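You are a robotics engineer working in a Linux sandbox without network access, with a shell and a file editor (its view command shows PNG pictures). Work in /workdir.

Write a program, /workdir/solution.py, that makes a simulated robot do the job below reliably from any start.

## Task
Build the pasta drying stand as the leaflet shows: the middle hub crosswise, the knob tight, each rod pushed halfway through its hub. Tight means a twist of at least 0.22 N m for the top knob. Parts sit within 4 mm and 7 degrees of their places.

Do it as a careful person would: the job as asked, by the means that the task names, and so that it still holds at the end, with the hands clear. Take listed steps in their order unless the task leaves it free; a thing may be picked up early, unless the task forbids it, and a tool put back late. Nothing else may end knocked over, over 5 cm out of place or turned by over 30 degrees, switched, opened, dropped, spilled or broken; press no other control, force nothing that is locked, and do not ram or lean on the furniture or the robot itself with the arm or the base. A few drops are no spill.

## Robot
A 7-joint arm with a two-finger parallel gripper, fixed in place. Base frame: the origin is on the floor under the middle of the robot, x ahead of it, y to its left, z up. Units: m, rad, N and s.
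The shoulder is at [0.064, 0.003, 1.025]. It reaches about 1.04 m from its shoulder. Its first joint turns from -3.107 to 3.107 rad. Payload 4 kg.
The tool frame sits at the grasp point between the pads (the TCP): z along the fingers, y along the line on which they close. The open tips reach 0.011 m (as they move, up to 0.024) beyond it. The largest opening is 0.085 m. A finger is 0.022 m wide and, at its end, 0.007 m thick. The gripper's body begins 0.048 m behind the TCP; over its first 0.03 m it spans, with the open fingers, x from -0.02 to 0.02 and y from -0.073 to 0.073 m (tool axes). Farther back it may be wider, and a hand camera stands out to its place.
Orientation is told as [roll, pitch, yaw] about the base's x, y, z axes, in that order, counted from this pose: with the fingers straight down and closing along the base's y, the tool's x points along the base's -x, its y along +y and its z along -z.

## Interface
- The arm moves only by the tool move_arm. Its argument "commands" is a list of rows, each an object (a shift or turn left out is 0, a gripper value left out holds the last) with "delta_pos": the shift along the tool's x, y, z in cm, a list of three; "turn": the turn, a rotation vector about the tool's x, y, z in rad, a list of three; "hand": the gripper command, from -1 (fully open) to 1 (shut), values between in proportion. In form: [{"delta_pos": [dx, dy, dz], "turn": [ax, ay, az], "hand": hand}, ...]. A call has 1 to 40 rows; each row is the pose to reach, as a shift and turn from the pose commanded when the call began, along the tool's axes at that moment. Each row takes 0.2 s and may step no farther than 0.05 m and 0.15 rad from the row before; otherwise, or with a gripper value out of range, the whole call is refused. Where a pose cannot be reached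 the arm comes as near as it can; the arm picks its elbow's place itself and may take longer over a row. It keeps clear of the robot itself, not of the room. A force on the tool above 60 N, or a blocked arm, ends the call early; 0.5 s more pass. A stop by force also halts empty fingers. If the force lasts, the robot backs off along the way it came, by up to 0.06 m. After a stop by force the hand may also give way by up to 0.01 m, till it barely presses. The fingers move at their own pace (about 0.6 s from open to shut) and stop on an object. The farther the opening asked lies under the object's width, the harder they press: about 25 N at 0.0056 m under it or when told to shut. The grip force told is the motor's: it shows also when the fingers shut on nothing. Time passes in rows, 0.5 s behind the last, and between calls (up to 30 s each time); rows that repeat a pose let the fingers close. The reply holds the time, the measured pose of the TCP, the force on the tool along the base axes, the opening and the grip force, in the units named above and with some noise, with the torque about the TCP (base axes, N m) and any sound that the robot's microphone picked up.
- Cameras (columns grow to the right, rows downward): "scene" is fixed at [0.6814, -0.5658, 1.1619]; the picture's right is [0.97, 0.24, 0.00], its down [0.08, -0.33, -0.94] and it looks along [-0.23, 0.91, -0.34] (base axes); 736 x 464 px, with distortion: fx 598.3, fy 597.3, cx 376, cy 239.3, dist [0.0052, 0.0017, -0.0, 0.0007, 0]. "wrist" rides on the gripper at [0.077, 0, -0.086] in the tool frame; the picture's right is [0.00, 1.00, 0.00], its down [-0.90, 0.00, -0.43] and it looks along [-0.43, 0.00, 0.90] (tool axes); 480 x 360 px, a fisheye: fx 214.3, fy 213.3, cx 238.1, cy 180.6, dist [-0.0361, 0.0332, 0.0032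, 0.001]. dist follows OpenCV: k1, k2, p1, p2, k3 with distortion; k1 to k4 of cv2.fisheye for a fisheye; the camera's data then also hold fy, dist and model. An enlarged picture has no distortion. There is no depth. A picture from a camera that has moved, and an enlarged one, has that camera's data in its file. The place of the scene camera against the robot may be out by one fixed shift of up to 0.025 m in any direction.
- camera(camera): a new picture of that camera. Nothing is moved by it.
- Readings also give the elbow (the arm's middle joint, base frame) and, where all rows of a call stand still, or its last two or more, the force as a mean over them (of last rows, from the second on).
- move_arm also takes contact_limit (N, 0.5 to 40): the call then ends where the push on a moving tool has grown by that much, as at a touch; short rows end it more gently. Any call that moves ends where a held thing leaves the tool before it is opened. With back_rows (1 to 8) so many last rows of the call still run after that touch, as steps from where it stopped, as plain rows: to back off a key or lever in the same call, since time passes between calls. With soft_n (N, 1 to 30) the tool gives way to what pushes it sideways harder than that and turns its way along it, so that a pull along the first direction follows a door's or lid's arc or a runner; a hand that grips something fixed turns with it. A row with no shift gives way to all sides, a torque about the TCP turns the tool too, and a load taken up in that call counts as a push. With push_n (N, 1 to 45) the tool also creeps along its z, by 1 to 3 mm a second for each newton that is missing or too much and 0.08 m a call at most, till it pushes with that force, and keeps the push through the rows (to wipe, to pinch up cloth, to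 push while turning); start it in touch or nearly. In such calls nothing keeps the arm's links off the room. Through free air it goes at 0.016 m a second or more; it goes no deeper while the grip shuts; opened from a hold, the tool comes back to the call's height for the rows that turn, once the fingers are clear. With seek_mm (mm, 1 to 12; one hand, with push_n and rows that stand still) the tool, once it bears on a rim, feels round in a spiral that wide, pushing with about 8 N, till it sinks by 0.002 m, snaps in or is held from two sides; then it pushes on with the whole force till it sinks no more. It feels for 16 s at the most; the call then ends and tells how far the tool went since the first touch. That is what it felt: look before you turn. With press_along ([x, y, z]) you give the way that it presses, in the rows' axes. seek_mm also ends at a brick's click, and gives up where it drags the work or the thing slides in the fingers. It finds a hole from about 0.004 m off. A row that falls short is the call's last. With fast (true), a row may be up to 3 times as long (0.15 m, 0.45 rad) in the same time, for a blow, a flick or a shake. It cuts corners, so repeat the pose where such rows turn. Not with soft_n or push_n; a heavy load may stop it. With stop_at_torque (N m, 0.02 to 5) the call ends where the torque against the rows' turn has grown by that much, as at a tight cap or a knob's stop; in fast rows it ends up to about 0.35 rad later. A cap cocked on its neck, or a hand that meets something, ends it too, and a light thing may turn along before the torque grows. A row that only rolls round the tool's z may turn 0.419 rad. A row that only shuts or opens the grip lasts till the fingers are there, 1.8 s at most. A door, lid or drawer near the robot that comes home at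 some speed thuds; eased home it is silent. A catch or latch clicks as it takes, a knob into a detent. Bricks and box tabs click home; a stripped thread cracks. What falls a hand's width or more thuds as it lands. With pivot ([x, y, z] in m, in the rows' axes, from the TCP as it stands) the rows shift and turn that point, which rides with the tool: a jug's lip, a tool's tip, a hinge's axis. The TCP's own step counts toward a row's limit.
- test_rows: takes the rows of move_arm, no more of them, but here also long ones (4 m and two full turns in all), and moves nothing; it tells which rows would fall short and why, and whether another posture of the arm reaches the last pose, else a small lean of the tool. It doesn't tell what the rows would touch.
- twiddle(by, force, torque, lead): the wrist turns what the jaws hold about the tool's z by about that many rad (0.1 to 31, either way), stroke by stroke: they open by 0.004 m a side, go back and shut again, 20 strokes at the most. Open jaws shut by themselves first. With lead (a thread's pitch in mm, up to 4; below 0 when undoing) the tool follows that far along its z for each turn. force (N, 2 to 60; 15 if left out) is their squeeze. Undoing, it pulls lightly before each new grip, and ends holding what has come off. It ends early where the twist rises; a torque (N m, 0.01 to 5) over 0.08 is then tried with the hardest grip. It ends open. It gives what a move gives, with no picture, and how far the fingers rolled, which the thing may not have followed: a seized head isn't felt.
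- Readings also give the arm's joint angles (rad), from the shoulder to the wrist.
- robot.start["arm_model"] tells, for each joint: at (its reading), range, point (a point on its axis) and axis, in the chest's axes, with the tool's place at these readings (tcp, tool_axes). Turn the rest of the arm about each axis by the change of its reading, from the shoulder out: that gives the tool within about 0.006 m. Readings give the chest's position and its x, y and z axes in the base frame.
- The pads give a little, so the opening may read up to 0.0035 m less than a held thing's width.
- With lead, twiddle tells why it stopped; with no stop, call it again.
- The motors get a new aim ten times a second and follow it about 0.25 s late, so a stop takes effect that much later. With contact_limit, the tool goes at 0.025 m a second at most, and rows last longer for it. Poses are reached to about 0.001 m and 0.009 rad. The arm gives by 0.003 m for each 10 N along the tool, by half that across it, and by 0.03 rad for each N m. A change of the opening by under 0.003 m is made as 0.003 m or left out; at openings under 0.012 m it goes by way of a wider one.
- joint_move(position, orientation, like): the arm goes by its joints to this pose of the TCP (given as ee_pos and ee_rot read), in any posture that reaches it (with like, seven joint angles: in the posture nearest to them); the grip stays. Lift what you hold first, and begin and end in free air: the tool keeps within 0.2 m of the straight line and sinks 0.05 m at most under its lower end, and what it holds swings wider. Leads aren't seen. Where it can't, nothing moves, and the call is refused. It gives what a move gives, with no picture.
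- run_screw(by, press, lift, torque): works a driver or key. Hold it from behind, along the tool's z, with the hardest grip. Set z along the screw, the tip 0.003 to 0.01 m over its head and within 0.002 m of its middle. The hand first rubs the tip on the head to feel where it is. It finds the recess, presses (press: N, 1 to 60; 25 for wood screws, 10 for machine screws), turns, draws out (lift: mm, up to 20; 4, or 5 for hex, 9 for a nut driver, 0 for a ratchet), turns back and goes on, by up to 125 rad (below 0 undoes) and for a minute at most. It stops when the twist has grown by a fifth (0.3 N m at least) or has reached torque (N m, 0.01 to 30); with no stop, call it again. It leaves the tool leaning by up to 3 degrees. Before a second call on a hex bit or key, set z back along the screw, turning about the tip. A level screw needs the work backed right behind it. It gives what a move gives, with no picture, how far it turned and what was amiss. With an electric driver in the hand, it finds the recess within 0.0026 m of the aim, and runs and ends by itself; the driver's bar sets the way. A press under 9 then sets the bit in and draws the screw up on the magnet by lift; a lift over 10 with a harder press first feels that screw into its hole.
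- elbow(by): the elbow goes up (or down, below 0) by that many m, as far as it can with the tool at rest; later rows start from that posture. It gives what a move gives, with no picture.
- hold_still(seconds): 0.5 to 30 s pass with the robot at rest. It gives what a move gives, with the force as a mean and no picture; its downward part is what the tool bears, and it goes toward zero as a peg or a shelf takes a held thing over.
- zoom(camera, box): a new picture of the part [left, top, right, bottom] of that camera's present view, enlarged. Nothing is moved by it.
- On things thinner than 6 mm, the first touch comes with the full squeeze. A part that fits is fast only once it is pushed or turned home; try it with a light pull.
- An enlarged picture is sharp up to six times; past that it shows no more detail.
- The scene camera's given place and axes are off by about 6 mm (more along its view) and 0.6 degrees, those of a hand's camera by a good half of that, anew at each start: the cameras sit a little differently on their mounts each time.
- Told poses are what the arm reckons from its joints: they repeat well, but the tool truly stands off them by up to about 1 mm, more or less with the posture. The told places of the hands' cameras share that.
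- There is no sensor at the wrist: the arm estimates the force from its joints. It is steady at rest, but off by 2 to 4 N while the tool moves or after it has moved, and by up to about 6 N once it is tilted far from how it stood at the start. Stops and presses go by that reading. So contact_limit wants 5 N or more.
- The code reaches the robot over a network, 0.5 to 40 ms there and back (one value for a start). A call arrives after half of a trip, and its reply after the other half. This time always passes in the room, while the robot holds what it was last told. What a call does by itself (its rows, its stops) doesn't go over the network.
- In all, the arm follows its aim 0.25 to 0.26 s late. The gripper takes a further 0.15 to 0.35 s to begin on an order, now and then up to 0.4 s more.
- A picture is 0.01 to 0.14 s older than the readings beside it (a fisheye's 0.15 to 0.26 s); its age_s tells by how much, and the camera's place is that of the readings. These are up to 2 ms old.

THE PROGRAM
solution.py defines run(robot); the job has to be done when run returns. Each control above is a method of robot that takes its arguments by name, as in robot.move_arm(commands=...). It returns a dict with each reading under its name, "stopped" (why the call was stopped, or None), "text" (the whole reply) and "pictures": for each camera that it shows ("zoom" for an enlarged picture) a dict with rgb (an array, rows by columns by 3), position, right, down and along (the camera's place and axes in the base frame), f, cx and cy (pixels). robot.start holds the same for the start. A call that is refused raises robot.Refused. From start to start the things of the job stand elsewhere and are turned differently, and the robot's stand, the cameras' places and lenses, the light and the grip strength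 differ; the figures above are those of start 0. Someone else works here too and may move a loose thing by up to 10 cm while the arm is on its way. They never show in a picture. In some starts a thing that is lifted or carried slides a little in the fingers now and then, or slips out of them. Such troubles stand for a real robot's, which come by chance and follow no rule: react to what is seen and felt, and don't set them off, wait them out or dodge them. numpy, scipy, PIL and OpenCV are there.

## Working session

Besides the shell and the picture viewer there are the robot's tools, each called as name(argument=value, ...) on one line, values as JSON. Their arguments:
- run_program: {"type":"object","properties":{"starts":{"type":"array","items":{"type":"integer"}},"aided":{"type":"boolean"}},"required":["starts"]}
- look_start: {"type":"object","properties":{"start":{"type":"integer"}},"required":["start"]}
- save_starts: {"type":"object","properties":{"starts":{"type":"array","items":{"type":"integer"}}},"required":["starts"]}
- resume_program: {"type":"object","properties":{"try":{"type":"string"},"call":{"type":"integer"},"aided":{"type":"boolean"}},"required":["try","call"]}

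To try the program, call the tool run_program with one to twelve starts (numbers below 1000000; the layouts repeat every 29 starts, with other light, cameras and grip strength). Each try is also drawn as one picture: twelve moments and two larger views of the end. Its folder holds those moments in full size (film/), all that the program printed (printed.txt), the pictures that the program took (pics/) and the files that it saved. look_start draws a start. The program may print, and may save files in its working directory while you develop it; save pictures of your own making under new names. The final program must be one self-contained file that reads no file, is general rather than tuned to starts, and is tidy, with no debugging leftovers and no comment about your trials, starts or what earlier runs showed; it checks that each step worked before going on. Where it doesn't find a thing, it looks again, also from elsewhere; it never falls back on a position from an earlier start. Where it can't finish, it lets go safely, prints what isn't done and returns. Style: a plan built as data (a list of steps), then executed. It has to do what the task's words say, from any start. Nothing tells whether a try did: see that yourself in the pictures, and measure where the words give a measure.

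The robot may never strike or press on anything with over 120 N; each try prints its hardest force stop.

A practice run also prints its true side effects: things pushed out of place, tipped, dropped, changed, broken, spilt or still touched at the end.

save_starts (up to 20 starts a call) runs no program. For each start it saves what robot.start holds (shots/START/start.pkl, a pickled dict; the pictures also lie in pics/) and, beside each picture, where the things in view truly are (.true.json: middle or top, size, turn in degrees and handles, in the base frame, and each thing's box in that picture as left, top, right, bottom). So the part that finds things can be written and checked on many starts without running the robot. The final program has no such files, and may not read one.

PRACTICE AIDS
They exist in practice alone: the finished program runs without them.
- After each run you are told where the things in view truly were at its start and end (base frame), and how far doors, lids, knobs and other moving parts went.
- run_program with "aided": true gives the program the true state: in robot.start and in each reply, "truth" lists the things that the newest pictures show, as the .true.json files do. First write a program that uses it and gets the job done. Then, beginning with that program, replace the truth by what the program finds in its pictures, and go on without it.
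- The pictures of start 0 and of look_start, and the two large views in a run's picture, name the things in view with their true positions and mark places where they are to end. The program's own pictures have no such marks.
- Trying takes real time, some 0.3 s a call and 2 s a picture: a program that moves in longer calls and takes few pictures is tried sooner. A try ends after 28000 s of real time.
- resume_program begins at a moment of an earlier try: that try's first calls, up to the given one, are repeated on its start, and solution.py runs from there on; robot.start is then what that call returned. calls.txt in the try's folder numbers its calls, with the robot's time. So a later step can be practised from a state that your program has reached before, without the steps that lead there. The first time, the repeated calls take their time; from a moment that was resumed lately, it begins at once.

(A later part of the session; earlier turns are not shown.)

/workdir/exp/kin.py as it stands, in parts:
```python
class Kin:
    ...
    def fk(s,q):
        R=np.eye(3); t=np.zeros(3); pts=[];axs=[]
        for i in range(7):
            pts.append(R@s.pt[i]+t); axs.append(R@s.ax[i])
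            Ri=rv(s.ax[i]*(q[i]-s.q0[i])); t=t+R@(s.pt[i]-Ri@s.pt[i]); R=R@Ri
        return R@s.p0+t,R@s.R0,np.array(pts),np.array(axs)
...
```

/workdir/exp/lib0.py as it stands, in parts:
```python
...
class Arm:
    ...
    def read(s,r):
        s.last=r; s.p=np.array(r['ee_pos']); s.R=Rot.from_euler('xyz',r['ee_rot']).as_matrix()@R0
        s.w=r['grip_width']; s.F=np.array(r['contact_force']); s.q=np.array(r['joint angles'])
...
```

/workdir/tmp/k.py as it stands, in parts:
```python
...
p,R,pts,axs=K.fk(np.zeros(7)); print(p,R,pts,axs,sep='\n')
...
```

```bash
mkdir -p /workdir/src /workdir/dev && cd /workdir && cat > src/a_head.py <<'E'
"""Builds the pasta drying stand as its leaflet shows.

PLAN lists the steps, and Job carries them out. Every thing is found in the hand camera's
pictures by fitting its outline, and every step is checked before the next one begins.

A tool pose is [x, y, z, heading, roll, lean]: the hand's camera side faces the heading, and a
positive lean tips the fingers that way. Frames are 4 x 4 matrices. Units: m, rad, N.
"""
import itertools

import cv2
import numpy as np
from scipy.spatial.transform import Rotation

E
cat > src/b_geom.py <<'E'

# ---------------------------------------------------------------- geometry

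X, Y, Z = np.eye(3)
QUARTER = np.pi / 2
FINGERS_DOWN = np.diag([1.0, -1.0, -1.0])
READING_ZERO = np.diag([-1.0, 1.0, -1.0])


def frame(position=(0, 0, 0), turn=(0, 0, 0)):
    """The frame at a position; turn is a rotation vector or a matrix."""
    result = np.eye(4)
    result[:3, :3] = turn if np.ndim(turn) == 2 else Rotation.from_rotvec(turn).as_matrix()
    result[:3, 3] = position
    return result


def inverse(place):
    return frame(-place[:3, :3].T @ place[:3, 3], place[:3, :3].T)


def placed(place, points):
    return np.asarray(points) @ place[:3, :3].T + place[:3, 3]


def turn_of(place):
    return Rotation.from_matrix(place[:3, :3]).as_rotvec()


def norm(vectors):
    return np.linalg.norm(vectors, axis=-1)


def unit(vectors):
    return vectors / np.maximum(norm(vectors), 1e-12)[..., None]


def wrap(angle, period=2 * np.pi):
    return (angle + period / 2) % period - period / 2


def toward(heading):
    return np.array([np.cos(heading), np.sin(heading), 0.0])


def heading_of(vector):
    return np.arctan2(vector[1], vector[0])


def tool_frame(poses):
    """The frame of one tool pose, or the frames of many."""
    poses = np.asarray(poses, float)
    frames = np.tile(np.eye(4), poses.shape[:-1] + (1, 1))
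    turns = Rotation.from_euler("ZXY", poses[..., 3:] * [1, 1, -1])
    frames[..., :3, :3] = turns.as_matrix() @ FINGERS_DOWN
    frames[..., :3, 3] = poses[..., :3]
    return frames


def tool_pose(place):
    angles = Rotation.from_matrix(place[:3, :3] @ FINGERS_DOWN).as_euler("ZXY")
    return np.r_[place[:3, 3], angles * [1, 1, -1]]


def shifted(pose, shift):
    return pose + np.r_[shift, 0, 0, 0]


def along_path(poses, step, turn=0.12):
    """Poses along straight legs, no farther apart than step (m) and turn (rad)."""
    result = [poses[0]]
    for begin, end in zip(poses, poses[1:]):
        count = max(norm(end[:3] - begin[:3]) / step, np.abs(end[3:] - begin[3:]).sum() / turn)
        result.extend(np.linspace(begin, end, int(count) + 2)[1:])
    return np.array(result)

E
cat > tmp/k4.py <<'E'
import pickle,numpy as np
exec(open('src/a_head.py').read()+open('src/b_geom.py').read())
np.set_printoptions(precision=2,suppress=True,linewidth=170)
def posture(T):
    sh=np.array([0.06,0,1.0247]);a,b,h=0.4208,0.3144,0.3095
    W=T[:3,3]-h*T[:3,2]-sh; az=np.arctan2(W[1],W[0]); r=np.hypot(*W[:2]); d=norm(W)
    q4=np.arccos((d*d-a*a-b*b)/(2*a*b)); q2=np.arctan2(r,W[2])-np.arctan2(b*np.sin(q4),a+b*np.cos(q4))
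    M=Rotation.from_euler('ZY',[az,q2+q4]).as_matrix().T@T[:3,:3]
    return np.array([az,q2,0,q4,-np.arctan2(M[1,2],M[0,2]),np.arccos(M[2,2]),wrap(np.pi-np.arctan2(M[2,1],-M[2,0]))])
for s in (1,2,3,4,6,12):
    d=pickle.load(open(f'shots/{s}/start.pkl','rb')); T=frame(d['ee_pos'],Rotation.from_euler('xyz',d['ee_rot']).as_matrix()@READING_ZERO)
    print(posture(T),np.array(d['joint angles']),tool_pose(T))
import sys; sys.path.insert(0,'exp')
g={}; exec(open('exp/lib0.py').read()+open('exp/kin.py').read(),g); K=g['Kin'](d)
for pose in ([.4,.3,.9,1.5,0.3,.4],[.4,.3,.9,-.5,-0.3,.4]):
    T=tool_frame(pose); q=posture(T); p,R,_,_=K.fk(q); print(q,(p-T[:3,3])*1000,turn_of(frame(turn=R.T@T[:3,:3])),T[:3,2])
E
python3 tmp/k4.py
```

```text
[ 1.55  0.32  0.    1.51 -0.    1.31  1.59] [ 1.53  0.32 -0.02  1.51  0.01  1.31  1.59] [ 0.07  0.44  1.03  3.14  0.   -0.  ]
[ 1.53  0.29  0.    1.49 -0.    1.36  1.61] [ 1.5   0.29 -0.04  1.49  0.01  1.36  1.61] [ 0.08  0.43  1.05  3.14  0.   -0.  ]
[ 1.07  0.26  0.    1.37 -0.    1.52  2.07] [ 1.1   0.26  0.04  1.37 -0.01  1.51  2.08] [0.26 0.37 1.1  3.14 0.   0.  ]
[1.44 0.13 0.   1.6  0.   1.41 1.71] [1.43 0.13 0.   1.6  0.   1.41 1.71] [ 0.11  0.36  1.08  3.14  0.   -0.  ]
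[ 0.73  0.46  0.    1.24 -0.    1.45  2.41] [ 0.73  0.46 -0.01  1.24  0.    1.45  2.41] [ 0.43  0.33  1.05  3.14  0.   -0.  ]
[ 0.7   0.36  0.    1.23 -0.    1.56  2.44] [ 0.7   0.36  0.02  1.23 -0.01  1.56  2.45] [ 0.41  0.3   1.11  3.14  0.   -0.  ]
[ 0.3962  0.5455  0.      1.7658 -0.5947  0.9961  1.4141] [-0.5886  1.1113  0.1299] [-0.      0.      0.0001] [-0.244   0.4077 -0.8799]
[ 1.0042  0.6586  0.      1.5418  0.4436  1.2455 -1.6519] [-1.284   0.4204 -0.0748] [-0. -0. -0.] [ 0.2113 -0.4256 -0.8799]
```

```bash
cd /workdir && cat > src/d_arm.py <<'E'

# ---------------------------------------------------------------- the arm

class Arm:
    """Moves the tool along poses and keeps the newest readings."""

    def __init__(self, robot):
        self.robot = robot
        start, model = robot.start, robot.start["arm_model"]
        points = np.array(model["point"]) + start["chest position"]
        self.shoulder = np.r_[points[0, :2], points[1, 2]]
        self.upper, self.fore = norm(points[3] - points[1]), norm(points[5] - points[3])
        self.hand = norm(np.add(model["tcp"], start["chest position"]) - points[5])
        self.read(start)

    def read(self, reply):
        turn = Rotation.from_euler("xyz", reply["ee_rot"]).as_matrix() @ READING_ZERO
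        self.place = frame(reply["ee_pos"], turn)
        self.width = reply["grip_width"]
        self.joints = np.array(reply["joint angles"])
        self.pose = tool_pose(self.place)
        wound = self.azimuth(self.pose) + self.joints[6]
        self.pose[3] = wound + wrap(self.pose[3] - wound)
        self.stopped = reply["stopped"]
        return reply

    def azimuth(self, position):
        return heading_of(position[:2] - self.shoulder[:2])

    def unwound(self, pose):
        """The same pose, its heading within half a turn of the way that the arm points."""
        azimuth = self.azimuth(pose)
        return np.r_[pose[:3], azimuth + wrap(pose[3] - azimuth), pose[4:]]

    def posture(self, frames):
        """Joint angles, elbows and wrists for tool frames, with the elbow on top."""
        wrist = frames[:, :3, 3] - self.hand * frames[:, :3, 2]
        span = wrist - self.shoulder
        azimuth = np.arctan2(span[:, 1], span[:, 0])
        cosine = (norm(span) ** 2 - self.upper ** 2 - self.fore ** 2) / (2 * self.upper * self.fore)
        bend = np.arccos(np.clip(cosine, -1, 1))
        rise = np.arctan2(norm(span[:, :2]), span[:, 2]) - np.arctan2(
            self.fore * np.sin(bend), self.upper + self.fore * np.cos(bend))
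        forearm = Rotation.from_euler("ZY", np.c_[azimuth, rise + bend]).as_matrix()
        rest = forearm.transpose(0, 2, 1) @ frames[:, :3, :3]
        joints = np.c_[azimuth, rise, 0 * rise, bend, -np.arctan2(rest[:, 1, 2], rest[:, 0, 2]),
                       np.arccos(np.clip(rest[:, 2, 2], -1, 1)),
                       wrap(np.pi - np.arctan2(rest[:, 2, 1], -rest[:, 2, 0]))]
        elbow = self.shoulder + self.upper * Rotation.from_euler("ZY", joints[:, :2]).apply(Z)
        return joints, elbow, wrist

    def ease(self, poses):
        """How far (rad) the joints stay inside their comfortable ranges; below 0 is outside."""
        joints, _, wrist = self.posture(tool_frame(np.atleast_2d(poses)))
        return np.min([joints[:, 3] - 0.2, 2.45 - joints[:, 3], joints[:, 5] - 0.25,
                       1.97 - joints[:, 5], 2.5 - np.abs(joints[:, 6]),
                       4 * (norm((wrist - self.shoulder)[:, :2]) - 0.1)])

    def rows(self, frames, **options):
        """Passes through tool frames; tells whether the arm got through without a stop."""
        for first in range(0, len(frames), 40):
            origin = inverse(self.place if first == 0 else frames[first - 1])
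            steps = [origin @ place for place in frames[first:first + 40]]
            commands = [{"delta_pos": (100 * step[:3, 3]).tolist(), "turn": turn_of(step).tolist()}
                        for step in steps]
            self.read(self.robot.move_arm(commands=commands, **options))
            if self.stopped:
                return False
        return True

    def follow(self, poses, step=0.04, **options):
        """Goes along straight legs from here, slowing down at the end."""
        path = along_path([self.pose, *poses], step)
        path = np.r_[path[1:-1], [0.4 * path[-2] + 0.6 * path[-1], path[-1]]]
        return self.rows(tool_frame(path), **options)

    def shift(self, shift, step=0.02, **options):
        return self.follow([shifted(self.pose, shift)], step, **options)

    def open_to(self, width):
        """Sets the opening; 0 shuts the fingers with their full force."""
        hand = float(np.clip(1 - 2 * width / 0.085, -1, 1))
        self.read(self.robot.move_arm(commands=[{"hand": hand}]))

    def rest(self, seconds=0.5):
        self.read(self.robot.hold_still(seconds=seconds))

    def swing(self, pose):
        """Goes by the joints to a pose, into the posture with the elbow on top."""
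        place = tool_frame(pose)
        angles = Rotation.from_matrix(place[:3, :3] @ READING_ZERO).as_euler("xyz")
        like = self.posture(place[None])[0][0]
        self.read(self.robot.joint_move(position=pose[:3].tolist(), orientation=angles.tolist(),
                                        like=like.tolist()))

E
cat > dev/rec.py <<'E'

import pickle as _pickle, time as _time
np.set_printoptions(precision=4, suppress=True, linewidth=170)
class Rec:
    def __init__(s, robot, arm):
        s.r, s.a, s.items = robot, arm, []
        s.wp = robot.start['pictures']['wrist']; s.truth = robot.start.get('truth')
        s.mount = frame((0.077, 0, -0.0868), np.array([[0, 1, 0], [-.9028, 0, -.43], [-.43, 0, .9028]]).T)
    def keep(s, tag, reply, key):
        p = dict(reply['pictures'][key]); rgb = p.pop('rgb'); p['png'] = cv2.imencode('.png', rgb)[1].tobytes()
        s.items.append(dict(tag=tag, pic=p, place=s.a.place.copy(), width=s.a.width, joints=s.a.joints, truth=reply.get('truth')))
        if reply.get('truth'): s.truth = reply['truth']
    def wide(s, tag): s.keep(tag, s.r.camera(camera='wrist'), 'wrist')
    def zoom(s, tag, P, rad):
        d = placed(inverse(s.a.place @ s.mount), P); th = np.arctan2(np.hypot(*d[:2]), d[2]); w = s.wp; k = w['dist']
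        td = th*(1+k[0]*th**2+k[1]*th**4+k[2]*th**6+k[3]*th**8); u = d[:2]/np.hypot(*d[:2])*td*w['f']+[w['cx'], w['cy']]
        h = max(30, rad/norm(d)*w['f'])
        box = [max(0, int(u[0]-h)), max(0, int(u[1]-h)), min(480, int(u[0]+h)), min(360, int(u[1]+h))]
        if box[2]-box[0] < 20 or box[3]-box[1] < 20: return
        s.keep(tag, s.r.zoom(camera='wrist', box=box), 'zoom')
    def save(s): _pickle.dump(s.items, open('rec.pkl', 'wb'))
E
cat > dev/collect1.py <<'E'

def run(robot):
    a = Arm(robot); rec = Rec(robot, a); D = np.radians
    sc = robot.start['pictures']['scene']; aim = sc['position'] + sc['along'] * (0.85 - sc['position'][2]) / sc['along'][2]
    az = a.azimuth(aim); all0 = list(robot.start['truth'])
    a.shift([0, 0, 1.15 - a.pose[2]], 0.04)
    a.swing(np.r_[a.shoulder[:2] + 0.36 * toward(az)[:2], 1.15, az, 0, D(25)]); a.rest()
    rec.wide('survey0'); things = rec.truth
    foot = [t for t in things if t['name'] == 'marble foot'][0]; f = np.array(foot['centre']); f[2] = 0.752
    rec.zoom('foot0', f + [0, 0, 0.1], 0.13)
    loose = [t for t in things if t['name'] in ('hub', 'collar', 'top knob')]
    for t in loose: rec.zoom('far ' + t['name'], np.array(t['centre']), 0.06)
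    rods = [np.array(t['centre']) for t in things if t['name'] == 'drying rod']
    rec.zoom('rack0', np.mean(rods, 0), 0.2)
    az = a.azimuth(f); top = f + [0, 0, 0.261]
    for dh, lean, off in ((0, 20, 20), (70, 20, 20), (0, 0, 20), (-70, 20, 20), (0, 35, 10)):
        pose = np.r_[0, 0, 0, az + D(dh), 0, D(lean)]; cam = tool_frame(pose) @ rec.mount
        ray = np.cos(D(off)) * cam[:3, 2] - np.sin(D(off)) * cam[:3, 1]
        pose[:3] = top - 0.17 * ray - cam[:3, 3]
        print(pose, a.ease(pose))
        if a.ease(pose) < 0: continue
        a.follow([pose]); a.rest()
        if dh == 0 and lean == 20: rec.wide('survey1')
        rec.zoom('cal disc', f + [0, 0, 0.04], 0.13); rec.zoom('cal top', top, 0.025)
    c = np.mean(rods, 0); pose = np.r_[c[:2] - 0.07 * toward(D(45))[:2], 1.10, D(45), 0, D(25)]
    a.follow([np.r_[a.pose[:2], 1.1, a.pose[3:]], pose]); a.rest(); rec.wide('survey rack'); rec.zoom('rack1', c, 0.2)
    c = np.mean([t['centre'] for t in loose], 0); pose = np.r_[c[:2] - 0.07 * toward(D(45))[:2], 1.10, D(45), 0, D(25)]
    a.follow([pose]); a.rest(); rec.wide('survey parts')
    for name, per in (('collar', QUARTER), ('hub', np.pi), ('top knob', 0.01)):
        ts = [t for t in rec.truth if t['name'] == name] or [t for t in loose if t['name'] == name]
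        t = max(ts, key=lambda t: norm(np.array(t['centre'])[:2] - f[:2])); c = np.array(t['centre'])
        h = a.azimuth(c) + wrap(D(t['yaw']) - a.azimuth(c), per)
        pose = np.r_[c[:2], 0.85, h, 0, D(20)]
        if norm(c[:2] - f[:2]) < 0.17: pose[2] = 1.07
        up = np.r_[pose[:2], 1.08, pose[3:]]
        if a.ease(pose) < 0 or a.ease(up) < 0: continue
        if (c[:2] - f[:2]) @ toward(D(45))[:2] > 0.12: pose[2] = 0.95
        a.follow([up, pose]); a.rest(); rec.wide('near wide'); rec.zoom('near ' + name, c, 0.055); a.follow([up])
    rec.save()
E
cat src/a_head.py src/b_geom.py src/d_arm.py dev/rec.py dev/collect1.py > solution.py
```

```text
(no output)
```

run_program(starts=[29,30,32,33,35,36,37,42,48,51,55,56], aided=true)

```text
start 29: the program ran to its end; ended at 56 s after 56 calls; force stops 0; side effects: none; picture: runs/012_start29/film.png
truly, at the start (base frame, m): marble foot middle [0.475, 0.255, 0.89], turned -44.0 degrees; collar middle [0.467, 0.409, 0.77], turned -34.0 degrees; hub middle [0.187, 0.421, 0.766], turned -40.0 degrees; collar middle [0.274, 0.403, 0.77], turned -62.0 degrees; hub middle [0.251, 0.484, 0.766], turned -46.0 degrees; collar middle [0.308, 0.24, 0.77], turned -104.0 degrees; hub middle [0.298, 0.613, 0.766], turned 72.0 degrees; drying rod middle [0.589, 0.168, 0.771], turned -45.0 degrees; drying rod middle [0.615, 0.141, 0.771], turned -45.0 degrees; drying rod middle [0.641, 0.115, 0.771], turned -45.0 degrees; drying rod middle [0.668, 0.089, 0.771], turned -45.0 degrees; drying rod middle [0.694, 0.063, 0.771], turned -45.0 degrees; drying rod middle [0.72, 0.037, 0.771], turned -45.0 degrees; top knob middle [0.431, 0.127, 0.769], turned -98.0 degrees
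truly, at the end (base frame, m): marble foot middle [0.475, 0.255, 0.89], turned -44.0 degrees; collar middle [0.467, 0.409, 0.77], turned -34.0 degrees; hub middle [0.187, 0.421, 0.766], turned -40.0 degrees; collar middle [0.274, 0.403, 0.77], turned -62.0 degrees; hub middle [0.251, 0.484, 0.766], turned -46.0 degrees; collar middle [0.308, 0.24, 0.77], turned -104.0 degrees; hub middle [0.298, 0.613, 0.766], turned 72.0 degrees; drying rod middle [0.589, 0.168, 0.771], turned -45.0 degrees; drying rod middle [0.615, 0.141, 0.771], turned -45.0 degrees; drying rod middle [0.641, 0.115, 0.771], turned -45.0 degrees; drying rod middle [0.668, 0.089, 0.771], turned -45.0 degrees; drying rod middle [0.694, 0.063, 0.771], turned -45.0 degrees; drying rod middle [0.72, 0.037, 0.771], turned -45.0 degrees; top knob middle [0.431, 0.127, 0.769], turned -98.0 degrees; pasta board middle [0.463, 0.293, 0.756], turned -45.0 degrees
[0.4023 0.2103 1.0697 0.5508 0.     0.3491] 0.5884648943199049
[0.4921 0.1714 1.0697 1.7725 0.     0.3491] 0.5549468833684454
[0.4232 0.2232 1.0954 0.5508 0.     0.    ] 0.4802888614317058
[ 0.4082  0.308   1.0697 -0.6709  0.      0.3491] 0.5549468833684457
[0.4152 0.2183 1.0579 0.5508 0.     0.6109] 0.2774324191690998

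start 30: the program ran to its end; ended at 38 s after 41 calls; force stops 0; side effects: none; picture: runs/012_start30/film.png
truly, at the start (base frame, m): marble foot middle [0.402, 0.373, 0.89], turned -126.0 degrees; collar middle [0.302, 0.695, 0.758], turned -142.0 degrees; hub middle [0.081, 0.527, 0.766], turned -40.0 degrees; collar middle [0.241, 0.578, 0.77], turned 75.0 degrees; hub middle [0.145, 0.59, 0.766], turned -46.0 degrees; collar middle [0.167, 0.42, 0.77], turned -54.0 degrees; hub middle [0.202, 0.694, 0.766], turned 132.0 degrees; drying rod middle [0.483, 0.274, 0.771], turned -45.0 degrees; drying rod middle [0.509, 0.247, 0.771], turned -45.0 degrees; drying rod middle [0.535, 0.221, 0.771], turned -45.0 degrees; drying rod middle [0.561, 0.195, 0.771], turned -45.0 degrees; drying rod middle [0.588, 0.169, 0.771], turned -45.0 degrees; drying rod middle [0.614, 0.143, 0.771], turned -45.0 degrees; top knob middle [0.211, 0.343, 0.769], turned 32.0 degrees; pasta board middle [0.357, 0.4, 0.756], turned -45.0 degrees
truly, at the end (base frame, m): marble foot middle [0.402, 0.373, 0.89], turned -126.0 degrees; collar middle [0.302, 0.695, 0.758], turned -142.0 degrees; hub middle [0.081, 0.527, 0.766], turned -40.0 degrees; collar middle [0.241, 0.578, 0.77], turned 75.0 degrees; hub middle [0.145, 0.59, 0.766], turned -46.0 degrees; collar middle [0.167, 0.42, 0.77], turned -54.0 degrees; hub middle [0.202, 0.694, 0.766], turned 132.0 degrees; drying rod middle [0.483, 0.274, 0.771], turned -45.0 degrees; drying rod middle [0.509, 0.247, 0.771], turned -45.0 degrees; drying rod middle [0.535, 0.221, 0.771], turned -45.0 degrees; drying rod middle [0.561, 0.195, 0.771], turned -45.0 degrees; drying rod middle [0.588, 0.169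, 0.771], turned -45.0 degrees; drying rod middle [0.614, 0.143, 0.771], turned -45.0 degrees; top knob middle [0.211, 0.343, 0.769], turned 32.0 degrees; pasta board middle [0.357, 0.4, 0.756], turned -45.0 degrees
[0.3443 0.3101 1.0697 0.8286 0.     0.3491] 0.6343758332679881
[0.4414 0.2973 1.0697 2.0503 0.     0.3491] 0.5397682751022728
[0.3609 0.3282 1.0954 0.8286 0.     0.    ] 0.46178520698126846
[ 0.3232  0.4057  1.0697 -0.3931  0.      0.3491] 0.5397682751022728
[0.3546 0.3213 1.0579 0.8286 0.     0.6109] 0.271863638003201

start 32: the program ran to its end; ended at 56 s after 56 calls; force stops 0; side effects: none; picture: runs/012_start32/film.png
truly, at the start (base frame, m): marble foot middle [0.489, 0.304, 0.89], turned -139.0 degrees; collar middle [0.17, 0.378, 0.77], turned 26.0 degrees; hub middle [0.152, 0.456, 0.766], turned -40.0 degrees; collar middle [0.335, 0.471, 0.77], turned -135.0 degrees; hub middle [0.216, 0.52, 0.766], turned -46.0 degrees; collar middle [0.302, 0.655, 0.77], turned -52.0 degrees; hub middle [0.238, 0.576, 0.766], turned 133.0 degrees; drying rod middle [0.554, 0.203, 0.771], turned -45.0 degrees; drying rod middle [0.58, 0.177, 0.771], turned -45.0 degrees; drying rod middle [0.606, 0.151, 0.771], turned -45.0 degrees; drying rod middle [0.632, 0.124, 0.771], turned -45.0 degrees; drying rod middle [0.658, 0.098, 0.771], turned -45.0 degrees; drying rod middle [0.684, 0.072, 0.771], turned -45.0 degrees; top knob middle [0.396, 0.181, 0.769], turned -30.0 degrees; pasta board middle [0.428, 0.329, 0.756], turned -45.0 degrees
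truly, at the end (base frame, m): marble foot middle [0.489, 0.304, 0.89], turned -139.0 degrees; collar middle [0.17, 0.378, 0.77], turned 26.0 degrees; hub middle [0.152, 0.456, 0.766], turned -40.0 degrees; collar middle [0.335, 0.471, 0.77], turned -135.0 degrees; hub middle [0.216, 0.52, 0.766], turned -46.0 degrees; collar middle [0.249, 0.648, 0.77], turned -33.0 degrees; hub middle [0.238, 0.576, 0.766], turned 133.0 degrees; drying rod middle [0.554, 0.203, 0.771], turned -45.0 degrees; drying rod middle [0.58, 0.177, 0.771], turned -45.0 degrees; drying rod middle [0.606, 0.151, 0.771], turned -45.0 degrees; drying rod middle [0.632, 0.124, 0.771], turned -45.0 degrees; drying rod middle [0.658, 0.098, 0.771], turned -45.0 degrees; drying rod middle [0.684, 0.072, 0.771], turned -45.0 degrees; top knob middle [0.396, 0.181, 0.769], turned -30.0 degrees; pasta board middle [0.428, 0.329, 0.756], turned -45.0 degrees
[0.4194 0.2547 1.0697 0.6163 0.     0.3491] 0.6835662203805395
[0.5115 0.2217 1.0697 1.8381 0.     0.3491] 0.5217835826794532
[0.4394 0.2689 1.0954 0.6163 0.     0.    ] 0.44028090518334806
[ 0.4188  0.3526  1.0697 -0.6054  0.      0.3491] 0.5217835826794532
[0.4318 0.2635 1.0579 0.6163 0.     0.6109] 0.2688186742156291

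start 33: the program ran to its end; ended at 59 s after 56 calls; force stops 0; side effects: none; picture: runs/012_start33/film.png
truly, at the start (base frame, m): marble foot middle [0.484, 0.487, 0.89], turned 38.0 degrees; collar middle [0.393, 0.365, 0.77], turned 7.0 degrees; hub middle [0.161, 0.534, 0.766], turned 102.0 degrees; collar middle [0.543, 0.362, 0.77], turned -48.0 degrees; hub middle [0.251, 0.626, 0.766], turned -46.0 degrees; collar middle [0.171, 0.639, 0.77], turned -42.0 degrees; hub middle [0.354, 0.667, 0.766], turned 119.0 degrees; drying rod middle [0.589, 0.309, 0.771], turned -45.0 degrees; drying rod middle [0.615, 0.283, 0.771], turned -45.0 degrees; drying rod middle [0.641, 0.257, 0.771], turned -45.0 degrees; drying rod middle [0.668, 0.231, 0.771], turned -45.0 degrees; drying rod middle [0.694, 0.204, 0.771], turned -45.0 degrees; drying rod middle [0.72, 0.178, 0.771], turned -45.0 degrees; top knob middle [0.304, 0.453, 0.769], turned -51.0 degrees; pasta board middle [0.463, 0.435, 0.756], turned -45.0 degrees
truly, at the end (base frame, m): marble foot middle [0.484, 0.487, 0.89], turned 38.0 degrees; collar middle [0.393, 0.365, 0.77], turned 7.0 degrees; hub middle [0.161, 0.534, 0.766], turned 102.0 degrees; collar middle [0.543, 0.362, 0.77], turned -48.0 degrees; hub middle [0.251, 0.626, 0.766], turned -46.0 degrees; collar middle [0.171, 0.639, 0.77], turned -42.0 degrees; hub middle [0.354, 0.667, 0.766], turned 119.0 degrees; drying rod middle [0.589, 0.309, 0.771], turned -45.0 degrees; drying rod middle [0.615, 0.283, 0.771], turned -45.0 degrees; drying rod middle [0.641, 0.257, 0.771], turned -45.0 degrees; drying rod middle [0.668, 0.231, 0.771], turned -45.0 degrees; drying rod middle [0.694, 0.204, 0.771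], turned -45.0 degrees; drying rod middle [0.72, 0.178, 0.771], turned -45.0 degrees; top knob middle [0.304, 0.453, 0.769], turned -51.0 degrees; pasta board middle [0.463, 0.435, 0.756], turned -45.0 degrees
[0.428  0.4227 1.0697 0.8543 0.     0.3491] 0.7825062213945739
[0.5253 0.4123 1.0697 2.0761 0.     0.3491] 0.30904650039489745
[0.4441 0.4411 1.0954 0.8543 0.     0.    ] 0.19669294608906385
[ 0.4044  0.5176  1.0697 -0.3674  0.      0.3491] 0.3090465003948968
[0.4379 0.4341 1.0579 0.8543 0.     0.6109] 0.31755437722378654

start 35: the program ran to its end; ended at 49 s after 51 calls; force stops 0; side effects: none; picture: runs/012_start35/film.png
truly, at the start (base frame, m): marble foot middle [0.482, 0.235, 0.89], turned 137.0 degrees; collar middle [0.323, 0.281, 0.77], turned -62.0 degrees; hub middle [0.152, 0.385, 0.766], turned -40.0 degrees; collar middle [0.345, 0.175, 0.77], turned -88.0 degrees; hub middle [0.216, 0.449, 0.766], turned -46.0 degrees; collar middle [0.337, 0.566, 0.77], turned 166.0 degrees; hub middle [0.166, 0.537, 0.766], turned -91.0 degrees; drying rod middle [0.554, 0.132, 0.771], turned -45.0 degrees; drying rod middle [0.58, 0.106, 0.771], turned -45.0 degrees; drying rod middle [0.606, 0.08, 0.771], turned -45.0 degrees; drying rod middle [0.632, 0.054, 0.771], turned -45.0 degrees; drying rod middle [0.658, 0.028, 0.771], turned -45.0 degrees; drying rod middle [0.684, 0.001, 0.771], turned -45.0 degrees; top knob middle [0.382, 0.089, 0.769], turned 146.0 degrees; pasta board middle [0.428, 0.258, 0.756], turned -45.0 degrees; pasta stand leaflet middle [0.611, 0.441, 0.873], turned -45.0 degrees
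truly, at the end (base frame, m): marble foot middle [0.482, 0.235, 0.89], turned 137.0 degrees; collar middle [0.323, 0.281, 0.77], turned -62.0 degrees; hub middle [0.152, 0.385, 0.766], turned -40.0 degrees; collar middle [0.345, 0.175, 0.77], turned -88.0 degrees; hub middle [0.216, 0.449, 0.766], turned -46.0 degrees; collar middle [0.337, 0.566, 0.77], turned 166.0 degrees; hub middle [0.166, 0.537, 0.766], turned -91.0 degrees; drying rod middle [0.554, 0.132, 0.771], turned -45.0 degrees; drying rod middle [0.58, 0.106, 0.771], turned -45.0 degrees; drying rod middle [0.606, 0.08, 0.771], turned -45.0 degrees; drying rod middle [0.632, 0.054, 0.771], turned -45.0 degrees; drying rod middle [0.658, 0.028, 0.771], turned -45.0 degrees; drying rod middle [0.684, 0.001, 0.771], turned -45.0 degrees; top knob middle [0.382, 0.089, 0.769], turned 146.0 degrees
[0.4075 0.1935 1.0697 0.508  0.     0.3491] 0.5792659494402357
[0.4955 0.1508 1.0697 1.7298 0.     0.3491] 0.5573288025454994
[0.4289 0.2054 1.0954 0.508  0.     0.    ] 0.4833312521345512
[ 0.4175  0.2909  1.0697 -0.7137  0.      0.3491] 0.5573288025454994
[0.4207 0.2009 1.0579 0.508  0.     0.6109] 0.2797368224010036

start 36: the program ran to its end; ended at 44 s after 46 calls; force stops 0; side effects: none; picture: runs/012_start36/film.png
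truly, at the start (base frame, m): marble foot middle [0.476, 0.416, 0.89], turned -156.0 degrees; collar middle [0.305, 0.395, 0.77], turned 22.0 degrees; hub middle [0.152, 0.527, 0.766], turned -40.0 degrees; collar middle [0.116, 0.618, 0.77], turned 168.0 degrees; hub middle [0.216, 0.59, 0.766], turned -46.0 degrees; collar middle [0.223, 0.684, 0.77], turned -118.0 degrees; hub middle [0.32, 0.722, 0.766], turned -21.0 degrees; drying rod middle [0.554, 0.274, 0.771], turned -45.0 degrees; drying rod middle [0.58, 0.247, 0.771], turned -45.0 degrees; drying rod middle [0.606, 0.221, 0.771], turned -45.0 degrees; drying rod middle [0.632, 0.195, 0.771], turned -45.0 degrees; drying rod middle [0.658, 0.169, 0.771], turned -45.0 degrees; drying rod middle [0.684, 0.143, 0.771], turned -45.0 degrees; top knob middle [0.426, 0.205, 0.769], turned 37.0 degrees; pasta board middle [0.428, 0.4, 0.756], turned -45.0 degrees; pasta stand leaflet middle [0.611, 0.582, 0.873], turned -45.0 degrees
truly, at the end (base frame, m): marble foot middle [0.476, 0.416, 0.89], turned -156.0 degrees; collar middle [0.305, 0.395, 0.77], turned 22.0 degrees; hub middle [0.152, 0.527, 0.766], turned -40.0 degrees; collar middle [0.116, 0.618, 0.77], turned 168.0 degrees; hub middle [0.216, 0.59, 0.766], turned -46.0 degrees; collar middle [0.223, 0.684, 0.77], turned -118.0 degrees; hub middle [0.32, 0.722, 0.766], turned -21.0 degrees; drying rod middle [0.554, 0.274, 0.771], turned -45.0 degrees; drying rod middle [0.58, 0.247, 0.771], turned -45.0 degrees; drying rod middle [0.606, 0.221, 0.771], turned -45.0 degrees; drying rod middle [0.632, 0.195, 0.771], turned -45.0 degrees; drying rod middle [0.658, 0.169, 0.771], turned -45.0 degrees; drying rod middle [0.684, 0.143, 0.771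], turned -45.0 degrees; top knob middle [0.426, 0.205, 0.769], turned 37.0 degrees
[0.4157 0.3557 1.0697 0.7855 0.     0.3491] 0.7308606030689484
[0.5121 0.3387 1.0697 2.0072 0.     0.3491] 0.4381303627355766
[0.433  0.373  1.0954 0.7855 0.     0.    ] 0.34362390546138144
[ 0.3987  0.4521  1.0697 -0.4362  0.      0.3491] 0.4381303627355757
[0.4264 0.3664 1.0579 0.7855 0.     0.6109] 0.2816752381837643

start 37: the program ran to its end; ended at 57 s after 56 calls; force stops 0; side effects: none; picture: runs/012_start37/film.png
truly, at the start (base frame, m): marble foot middle [0.43, 0.257, 0.89], turned -29.0 degrees; collar middle [0.285, 0.534, 0.77], turned -32.0 degrees; hub middle [0.091, 0.408, 0.766], turned 54.0 degrees; collar middle [0.317, 0.339, 0.77], turned 139.0 degrees; hub middle [0.18, 0.484, 0.766], turned -46.0 degrees; collar middle [0.361, 0.593, 0.753], turned 28.0 degrees; hub middle [0.204, 0.566, 0.766], turned -88.0 degrees; drying rod middle [0.518, 0.168, 0.771], turned -45.0 degrees; drying rod middle [0.544, 0.141, 0.771], turned -45.0 degrees; drying rod middle [0.571, 0.115, 0.771], turned -45.0 degrees; drying rod middle [0.597, 0.089, 0.771], turned -45.0 degrees; drying rod middle [0.623, 0.063, 0.771], turned -45.0 degrees; drying rod middle [0.649, 0.037, 0.771], turned -45.0 degrees; top knob middle [0.277, 0.199, 0.769], turned -78.0 degrees; pasta board middle [0.392, 0.293, 0.756], turned -45.0 degrees; pasta stand leaflet middle [0.575, 0.476, 0.873], turned -45.0 degrees
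truly, at the end (base frame, m): marble foot middle [0.43, 0.257, 0.89], turned -29.0 degrees; collar middle [0.285, 0.534, 0.77], turned -32.0 degrees; hub middle [0.091, 0.408, 0.766], turned 54.0 degrees; collar middle [0.317, 0.339, 0.77], turned 139.0 degrees; hub middle [0.18, 0.484, 0.766], turned -46.0 degrees; collar middle [0.361, 0.593, 0.753], turned 28.0 degrees; hub middle [0.204, 0.566, 0.766], turned -88.0 degrees; drying rod middle [0.518, 0.168, 0.771], turned -45.0 degrees; drying rod middle [0.544, 0.141, 0.771], turned -45.0 degrees; drying rod middle [0.571, 0.115, 0.771], turned -45.0 degrees; drying rod middle [0.597, 0.089, 0.771], turned -45.0 degrees; drying rod middle [0.623, 0.063, 0.771], turned -45.0 degrees; drying rod middle [0.649, 0.037, 0.771], turned -45.0 degrees; top knob middle [0.277, 0.199, 0.769], turned -78.0 degrees; pasta board middle [0.392, 0.293, 0.756], turned -45.0 degrees
[0.3599 0.2083 1.0697 0.6071 0.     0.3491] 0.5079556203092173
[0.4518 0.1745 1.0697 1.8288 0.     0.3491] 0.5747762097462175
[0.3801 0.2223 1.0954 0.6071 0.     0.    ] 0.5060750996241776
[ 0.3603  0.3062  1.0697 -0.6146  0.      0.3491] 0.5747762097462175
[0.3724 0.217  1.0579 0.6071 0.     0.6109] 0.26455611238623256

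start 42: the program ran to its end; ended at 59 s after 56 calls; force stops 0; side effects: none; picture: runs/012_start42/film.png
truly, at the start (base frame, m): marble foot middle [0.417, 0.555, 0.89], turned -36.0 degrees; collar middle [0.231, 0.57, 0.77], turned 125.0 degrees; hub middle [0.108, 0.637, 0.766], turned -40.0 degrees; collar middle [0.268, 0.523, 0.77], turned -43.0 degrees; hub middle [0.207, 0.712, 0.766], turned 113.0 degrees; collar middle [0.242, 0.64, 0.77], turned -47.0 degrees; hub middle [0.239, 0.796, 0.766], turned 163.0 degrees; drying rod middle [0.509, 0.383, 0.771], turned -45.0 degrees; drying rod middle [0.535, 0.357, 0.771], turned -45.0 degrees; drying rod middle [0.561, 0.331, 0.771], turned -45.0 degrees; drying rod middle [0.587, 0.304, 0.771], turned -45.0 degrees; drying rod middle [0.613, 0.278, 0.771], turned -45.0 degrees; drying rod middle [0.639, 0.252, 0.771], turned -45.0 degrees; top knob middle [0.256, 0.464, 0.769], turned 112.0 degrees; pasta board middle [0.383, 0.509, 0.756], turned -45.0 degrees
truly, at the end (base frame, m): marble foot middle [0.417, 0.555, 0.89], turned -36.0 degrees; collar middle [0.231, 0.57, 0.77], turned 125.0 degrees; hub middle [0.108, 0.637, 0.766], turned -40.0 degrees; collar middle [0.268, 0.523, 0.77], turned -43.0 degrees; hub middle [0.207, 0.712, 0.766], turned 113.0 degrees; collar middle [0.242, 0.64, 0.77], turned -47.0 degrees; hub middle [0.239, 0.796, 0.766], turned 163.0 degrees; drying rod middle [0.509, 0.383, 0.771], turned -45.0 degrees; drying rod middle [0.535, 0.357, 0.771], turned -45.0 degrees; drying rod middle [0.561, 0.331, 0.771], turned -45.0 degrees; drying rod middle [0.587, 0.304, 0.771], turned -45.0 degrees; drying rod middle [0.613, 0.278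, 0.771], turned -45.0 degrees; drying rod middle [0.639, 0.252, 0.771], turned -45.0 degrees; top knob middle [0.256, 0.464, 0.769], turned 112.0 degrees; pasta board middle [0.383, 0.509, 0.756], turned -45.0 degrees
[0.3708 0.4832 1.0697 0.9992 0.     0.3491] 0.7996612823590481
[0.4686 0.4871 1.0697 2.2209 0.     0.3491] 0.26104718364854396
[0.3841 0.5039 1.0954 0.9992 0.     0.    ] 0.14123284119973567
[ 0.3338  0.5738  1.0697 -0.2225  0.      0.3491] 0.2610471836485442
[0.3791 0.496  1.0579 0.9992 0.     0.6109] 0.3304042948126398

start 48: the program ran to its end; ended at 44 s after 46 calls; force stops 0; side effects: none; picture: runs/012_start48/film.png
truly, at the start (base frame, m): marble foot middle [0.496, 0.315, 0.89], turned 147.0 degrees; collar middle [0.496, 0.497, 0.77], turned 168.0 degrees; hub middle [0.146, 0.476, 0.766], turned 165.0 degrees; collar middle [0.323, 0.301, 0.77], turned -135.0 degrees; hub middle [0.353, 0.614, 0.766], turned -80.0 degrees; collar middle [0.24, 0.668, 0.77], turned 146.0 degrees; hub middle [0.288, 0.704, 0.766], turned -46.0 degrees; drying rod middle [0.589, 0.238, 0.771], turned -45.0 degrees; drying rod middle [0.615, 0.212, 0.771], turned -45.0 degrees; drying rod middle [0.641, 0.186, 0.771], turned -45.0 degrees; drying rod middle [0.668, 0.16, 0.771], turned -45.0 degrees; drying rod middle [0.694, 0.134, 0.771], turned -45.0 degrees; drying rod middle [0.72, 0.107, 0.771], turned -45.0 degrees; top knob middle [0.275, 0.35, 0.769], turned 163.0 degrees; pasta board middle [0.463, 0.364, 0.756], turned -45.0 degrees; pasta stand leaflet middle [0.646, 0.547, 0.873], turned -45.0 degrees
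truly, at the end (base frame, m): marble foot middle [0.496, 0.315, 0.89], turned 147.0 degrees; collar middle [0.496, 0.497, 0.77], turned 168.0 degrees; hub middle [0.146, 0.476, 0.766], turned 165.0 degrees; collar middle [0.323, 0.301, 0.77], turned -135.0 degrees; hub middle [0.353, 0.614, 0.766], turned -80.0 degrees; collar middle [0.24, 0.668, 0.77], turned 146.0 degrees; hub middle [0.288, 0.704, 0.766], turned -46.0 degrees; drying rod middle [0.589, 0.238, 0.771], turned -45.0 degrees; drying rod middle [0.615, 0.212, 0.771], turned -45.0 degrees; drying rod middle [0.641, 0.186, 0.771], turned -45.0 degrees; drying rod middle [0.668, 0.16, 0.771], turned -45.0 degrees; drying rod middle [0.694, 0.134, 0.771], turned -45.0 degrees; drying rod middle [0.72, 0.107, 0.771], turned -45.0 degrees; top knob middle [0.275, 0.35, 0.769], turned 163.0 degrees
[0.4268 0.265  1.0697 0.6258 0.     0.3491] 0.7052659294093915
[0.5193 0.2329 1.0697 1.8475 0.     0.3491] 0.508158237108085
[0.4467 0.2794 1.0954 0.6258 0.     0.    ] 0.42431253851078043
[ 0.4254  0.3629  1.0697 -0.596   0.      0.3491] 0.5081582371080855
[0.4392 0.2739 1.0579 0.6258 0.     0.6109] 0.26967251456306196

start 51: the program ran to its end; ended at 50 s after 51 calls; force stops 0; side effects: none; picture: runs/012_start51/film.png
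truly, at the start (base frame, m): marble foot middle [0.397, 0.387, 0.89], turned -136.0 degrees; collar middle [0.235, 0.327, 0.77], turned 27.0 degrees; hub middle [0.144, 0.45, 0.766], turned -118.0 degrees; collar middle [0.376, 0.631, 0.758], turned 162.0 degrees; hub middle [0.334, 0.562, 0.766], turned 80.0 degrees; collar middle [0.26, 0.595, 0.77], turned -129.0 degrees; hub middle [0.31, 0.661, 0.766], turned 86.0 degrees; drying rod middle [0.554, 0.203, 0.771], turned -45.0 degrees; drying rod middle [0.58, 0.177, 0.771], turned -45.0 degrees; drying rod middle [0.606, 0.151, 0.771], turned -45.0 degrees; drying rod middle [0.632, 0.124, 0.771], turned -45.0 degrees; drying rod middle [0.658, 0.098, 0.771], turned -45.0 degrees; drying rod middle [0.684, 0.072, 0.771], turned -45.0 degrees; top knob middle [0.366, 0.211, 0.769], turned -179.0 degrees; pasta board middle [0.428, 0.329, 0.756], turned -45.0 degrees; pasta stand leaflet middle [0.61, 0.515, 0.873], turned -45.0 degrees
truly, at the end (base frame, m): marble foot middle [0.397, 0.387, 0.89], turned -136.0 degrees; collar middle [0.235, 0.327, 0.77], turned 27.0 degrees; hub middle [0.144, 0.45, 0.766], turned -118.0 degrees; collar middle [0.376, 0.631, 0.758], turned 162.0 degrees; hub middle [0.334, 0.562, 0.766], turned 80.0 degrees; collar middle [0.203, 0.604, 0.77], turned -130.0 degrees; hub middle [0.31, 0.661, 0.766], turned 86.0 degrees; drying rod middle [0.554, 0.203, 0.771], turned -45.0 degrees; drying rod middle [0.58, 0.177, 0.771], turned -45.0 degrees; drying rod middle [0.606, 0.151, 0.771], turned -45.0 degrees; drying rod middle [0.632, 0.124, 0.771], turned -45.0 degrees; drying rod middle [0.658, 0.098, 0.771], turned -45.0 degrees; drying rod middle [0.684, 0.072, 0.771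], turned -45.0 degrees; top knob middle [0.366, 0.211, 0.769], turned -179.0 degrees; pasta stand leaflet middle [0.61, 0.515, 0.873], turned -45.0 degrees
[0.341  0.3227 1.0697 0.8543 0.     0.3491] 0.6521128144996755
[0.4383 0.3123 1.0697 2.0761 0.     0.3491] 0.5334687530626498
[0.3571 0.3411 1.0954 0.8543 0.     0.    ] 0.4542111259760071
[ 0.3174  0.4176  1.0697 -0.3674  0.      0.3491] 0.5334687530626501
[0.3509 0.3341 1.0579 0.8543 0.     0.6109] 0.27050595267781763

start 55: the program ran to its end; ended at 42 s after 46 calls; force stops 0; side effects: none; picture: runs/012_start55/film.png
truly, at the start (base frame, m): marble foot middle [0.371, 0.428, 0.89], turned 0.0 degrees; collar middle [0.308, 0.281, 0.77], turned 116.0 degrees; hub middle [0.081, 0.527, 0.766], turned -40.0 degrees; collar middle [0.214, 0.354, 0.77], turned -11.0 degrees; hub middle [0.179, 0.626, 0.766], turned -99.0 degrees; collar middle [0.175, 0.486, 0.77], turned 167.0 degrees; hub middle [0.161, 0.738, 0.766], turned 25.0 degrees; drying rod middle [0.483, 0.274, 0.771], turned -45.0 degrees; drying rod middle [0.509, 0.247, 0.771], turned -45.0 degrees; drying rod middle [0.535, 0.221, 0.771], turned -45.0 degrees; drying rod middle [0.561, 0.195, 0.771], turned -45.0 degrees; drying rod middle [0.588, 0.169, 0.771], turned -45.0 degrees; drying rod middle [0.614, 0.143, 0.771], turned -45.0 degrees; top knob middle [0.358, 0.211, 0.769], turned -61.0 degrees; pasta board middle [0.357, 0.4, 0.756], turned -45.0 degrees
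truly, at the end (base frame, m): marble foot middle [0.371, 0.428, 0.89], turned 0.0 degrees; collar middle [0.308, 0.281, 0.77], turned 116.0 degrees; hub middle [0.081, 0.527, 0.766], turned -40.0 degrees; collar middle [0.214, 0.354, 0.77], turned -11.0 degrees; hub middle [0.179, 0.626, 0.766], turned -99.0 degrees; collar middle [0.175, 0.486, 0.77], turned 167.0 degrees; hub middle [0.161, 0.738, 0.766], turned 25.0 degrees; drying rod middle [0.483, 0.274, 0.771], turned -45.0 degrees; drying rod middle [0.509, 0.247, 0.771], turned -45.0 degrees; drying rod middle [0.535, 0.221, 0.771], turned -45.0 degrees; drying rod middle [0.561, 0.195, 0.771], turned -45.0 degrees; drying rod middle [0.588, 0.169, 0.771], turned -45.0 degrees; drying rod middle [0.614, 0.143, 0.771], turned -45.0 degrees; top knob middle [0.358, 0.211, 0.769], turned -61.0 degrees; pasta board middle [0.357, 0.4, 0.756], turned -45.0 degrees
[0.3208 0.359  1.0697 0.942  0.     0.3491] 0.6926231910276923
[0.4187 0.3572 1.0697 2.1638 0.     0.3491] 0.5177064201354069
[0.3352 0.3788 1.0954 0.942  0.     0.    ] 0.43552756683871907
[ 0.289   0.4516  1.0697 -0.2797  0.      0.3491] 0.5177064201354067
[0.3298 0.3713 1.0579 0.942  0.     0.6109] 0.269511852414961

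start 56: the program ran to its end; ended at 43 s after 51 calls; force stops 0; side effects: none; picture: runs/012_start56/film.png
truly, at the start (base frame, m): marble foot middle [0.29, 0.339, 0.89], turned -50.0 degrees; collar middle [0.078, 0.684, 0.77], turned 35.0 degrees; hub middle [0.064, 0.532, 0.766], turned -40.0 degrees; collar middle [0.093, 0.581, 0.77], turned -108.0 degrees; hub middle [0.285, 0.596, 0.766], turned 85.0 degrees; collar middle [-0.014, 0.584, 0.77], turned -173.0 degrees; hub middle [0.237, 0.691, 0.766], turned 167.0 degrees; drying rod middle [0.467, 0.281, 0.771], turned -45.0 degrees; drying rod middle [0.494, 0.255, 0.771], turned -45.0 degrees; drying rod middle [0.52, 0.229, 0.771], turned -45.0 degrees; drying rod middle [0.546, 0.203, 0.771], turned -45.0 degrees; drying rod middle [0.573, 0.177, 0.771], turned -45.0 degrees; drying rod middle [0.599, 0.151, 0.771], turned -45.0 degrees; top knob middle [0.146, 0.389, 0.769], turned 163.0 degrees; pasta board middle [0.341, 0.407, 0.756], turned -45.0 degrees
truly, at the end (base frame, m): marble foot middle [0.29, 0.339, 0.89], turned -50.0 degrees; collar middle [0.078, 0.684, 0.77], turned 35.0 degrees; hub middle [0.064, 0.532, 0.766], turned -40.0 degrees; collar middle [0.093, 0.581, 0.77], turned -108.0 degrees; hub middle [0.285, 0.596, 0.766], turned 85.0 degrees; collar middle [-0.014, 0.584, 0.77], turned -173.0 degrees; hub middle [0.237, 0.691, 0.766], turned 167.0 degrees; drying rod middle [0.467, 0.281, 0.771], turned -45.0 degrees; drying rod middle [0.494, 0.255, 0.771], turned -45.0 degrees; drying rod middle [0.52, 0.229, 0.771], turned -45.0 degrees; drying rod middle [0.546, 0.203, 0.771], turned -45.0 degrees; drying rod middle [0.573, 0.177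, 0.771], turned -45.0 degrees; drying rod middle [0.599, 0.151, 0.771], turned -45.0 degrees; top knob middle [0.146, 0.389, 0.769], turned 163.0 degrees; pasta board middle [0.341, 0.407, 0.756], turned -45.0 degrees
[0.2421 0.2684 1.0697 0.9751 0.     0.3491] 0.4278080793738157
[0.34   0.2699 1.0697 2.1969 0.     0.3491] 0.5858106616387051
[0.2559 0.2887 1.0954 0.9751 0.     0.    ] 0.5234576207259731
[ 0.2073  0.3598  1.0697 -0.2466  0.      0.3491] 0.5858106616387058
[0.2507 0.281  1.0579 0.9751 0.     0.6109] 0.1941010672941963
```

```bash
cd /workdir && ls runs/012_start29 && cat > dev/data.py <<'E'
import pickle,glob,cv2,numpy as np
from PIL import Image, ImageDraw
def load(run):
    out={}
    for d in sorted(glob.glob(f'/workdir/runs/{run}_start*')):
        f=glob.glob(d+'/**/rec.pkl',recursive=True)
        if not f: continue
        items=pickle.load(open(f[0],'rb'))
        for it in items: it['pic']['rgb']=cv2.imdecode(np.frombuffer(it['pic']['png'],np.uint8),1)
        out[int(d.split('start')[-1])]=items
    return out
def sheet(ims,out='/workdir/tmp/m.png',cols=4,size=(400,400),labels=None):
    rows=(len(ims)+cols-1)//cols; W=Image.new('RGB',(size[0]*cols,size[1]*rows))
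    for i,a in enumerate(ims):
        im=Image.fromarray(np.ascontiguousarray(a).astype(np.uint8)).convert('RGB'); k=min(size[0]/im.width,size[1]/im.height); im=im.resize((int(im.width*k),int(im.height*k)),Image.LANCZOS)
        if labels: ImageDraw.Draw(im).text((3,3),str(labels[i]),fill=(0,255,0))
        W.paste(im,((i%cols)*size[0],(i//cols)*size[1]))
    W.save(out)
E
python3 - <<'E'
import sys; sys.path.insert(0,'dev')
from data import *
exec(open('src/a_head.py').read()+open('src/b_geom.py').read())
np.set_printoptions(precision=4,suppress=True,linewidth=170)
D=load('012')
sheet([v[0]['pic']['rgb'] for v in D.values()],cols=4,size=(480,360),labels=list(D))
for s in (29,30):
  for it in D[s]:
    if it['tag'] in('survey0','cal disc','survey rack','near wide'):
        p=it['pic']; T=inverse(it['place']); print(s,it['tag'],placed(T,p['position']),T[:3,:3]@p['along'],T[:3,:3]@p['right'],it['truth'] is not None)
E
```

```text
calls.txt
film
film.png
pics
printed.txt
rec.pkl
solution.py
29 survey0 [ 0.0783 -0.0003 -0.0859] [-0.4317 -0.0006  0.9021] [0.0006 1.     0.0009] True
29 cal disc [ 0.0779 -0.0005 -0.0863] [-0.4304 -0.0001  0.9026] [0.001  1.     0.0008] True
29 cal disc [ 0.0779  0.001  -0.0866] [-0.43   -0.002   0.9029] [-0.0004  1.      0.0019] True
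29 cal disc [ 0.0779 -0.0008 -0.0868] [-0.4308  0.0009  0.9024] [ 0.0004  0.9999 -0.0007] True
29 cal disc [ 0.0772 -0.0013 -0.0866] [-0.4314  0.0011  0.9023] [ 0.0003  1.     -0.001 ] True
29 cal disc [ 0.0783 -0.0002 -0.0861] [-0.4309 -0.0004  0.9025] [0.0008 1.0001 0.0009] True
29 survey rack [ 0.0781 -0.     -0.0859] [-0.4316 -0.0009  0.902 ] [0.0004 0.9999 0.0012] True
29 near wide [ 0.0781 -0.0004 -0.0863] [-0.4318 -0.0008  0.9019] [0.0003 1.     0.001 ] True
29 near wide [ 0.0782  0.0009 -0.0864] [-0.4312 -0.0013  0.9022] [0.0005 1.     0.0016] True
29 near wide [ 0.078  -0.0008 -0.0864] [-0.4302  0.0001  0.9027] [0.0008 1.     0.0003] True
30 survey0 [ 0.0782 -0.0007 -0.0864] [-0.4311 -0.0012  0.9024] [-0.0012  1.      0.0008] True
30 cal disc [ 0.0777 -0.0011 -0.0867] [-0.4308 -0.0002  0.9025] [-0.0008  1.0001 -0.0001] True
30 cal disc [ 0.0779  0.0005 -0.0866] [-0.4288 -0.0022  0.9034] [-0.0015  1.      0.0018] True
30 cal disc [ 0.0776 -0.0009 -0.0865] [-0.4303 -0.0015  0.9027] [-0.0007  1.      0.0013] True
30 cal disc [ 0.0764 -0.0011 -0.087 ] [-0.4311  0.0004  0.9023] [ 0.0007  1.     -0.0002] True
30 cal disc [ 0.0781 -0.0011 -0.0863] [-0.4316 -0.001   0.9021] [-0.0008  1.      0.0007] True
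30 survey rack [ 0.0776 -0.0008 -0.0865] [-0.4304 -0.0019  0.9026] [-0.0009  1.      0.0017] True
```

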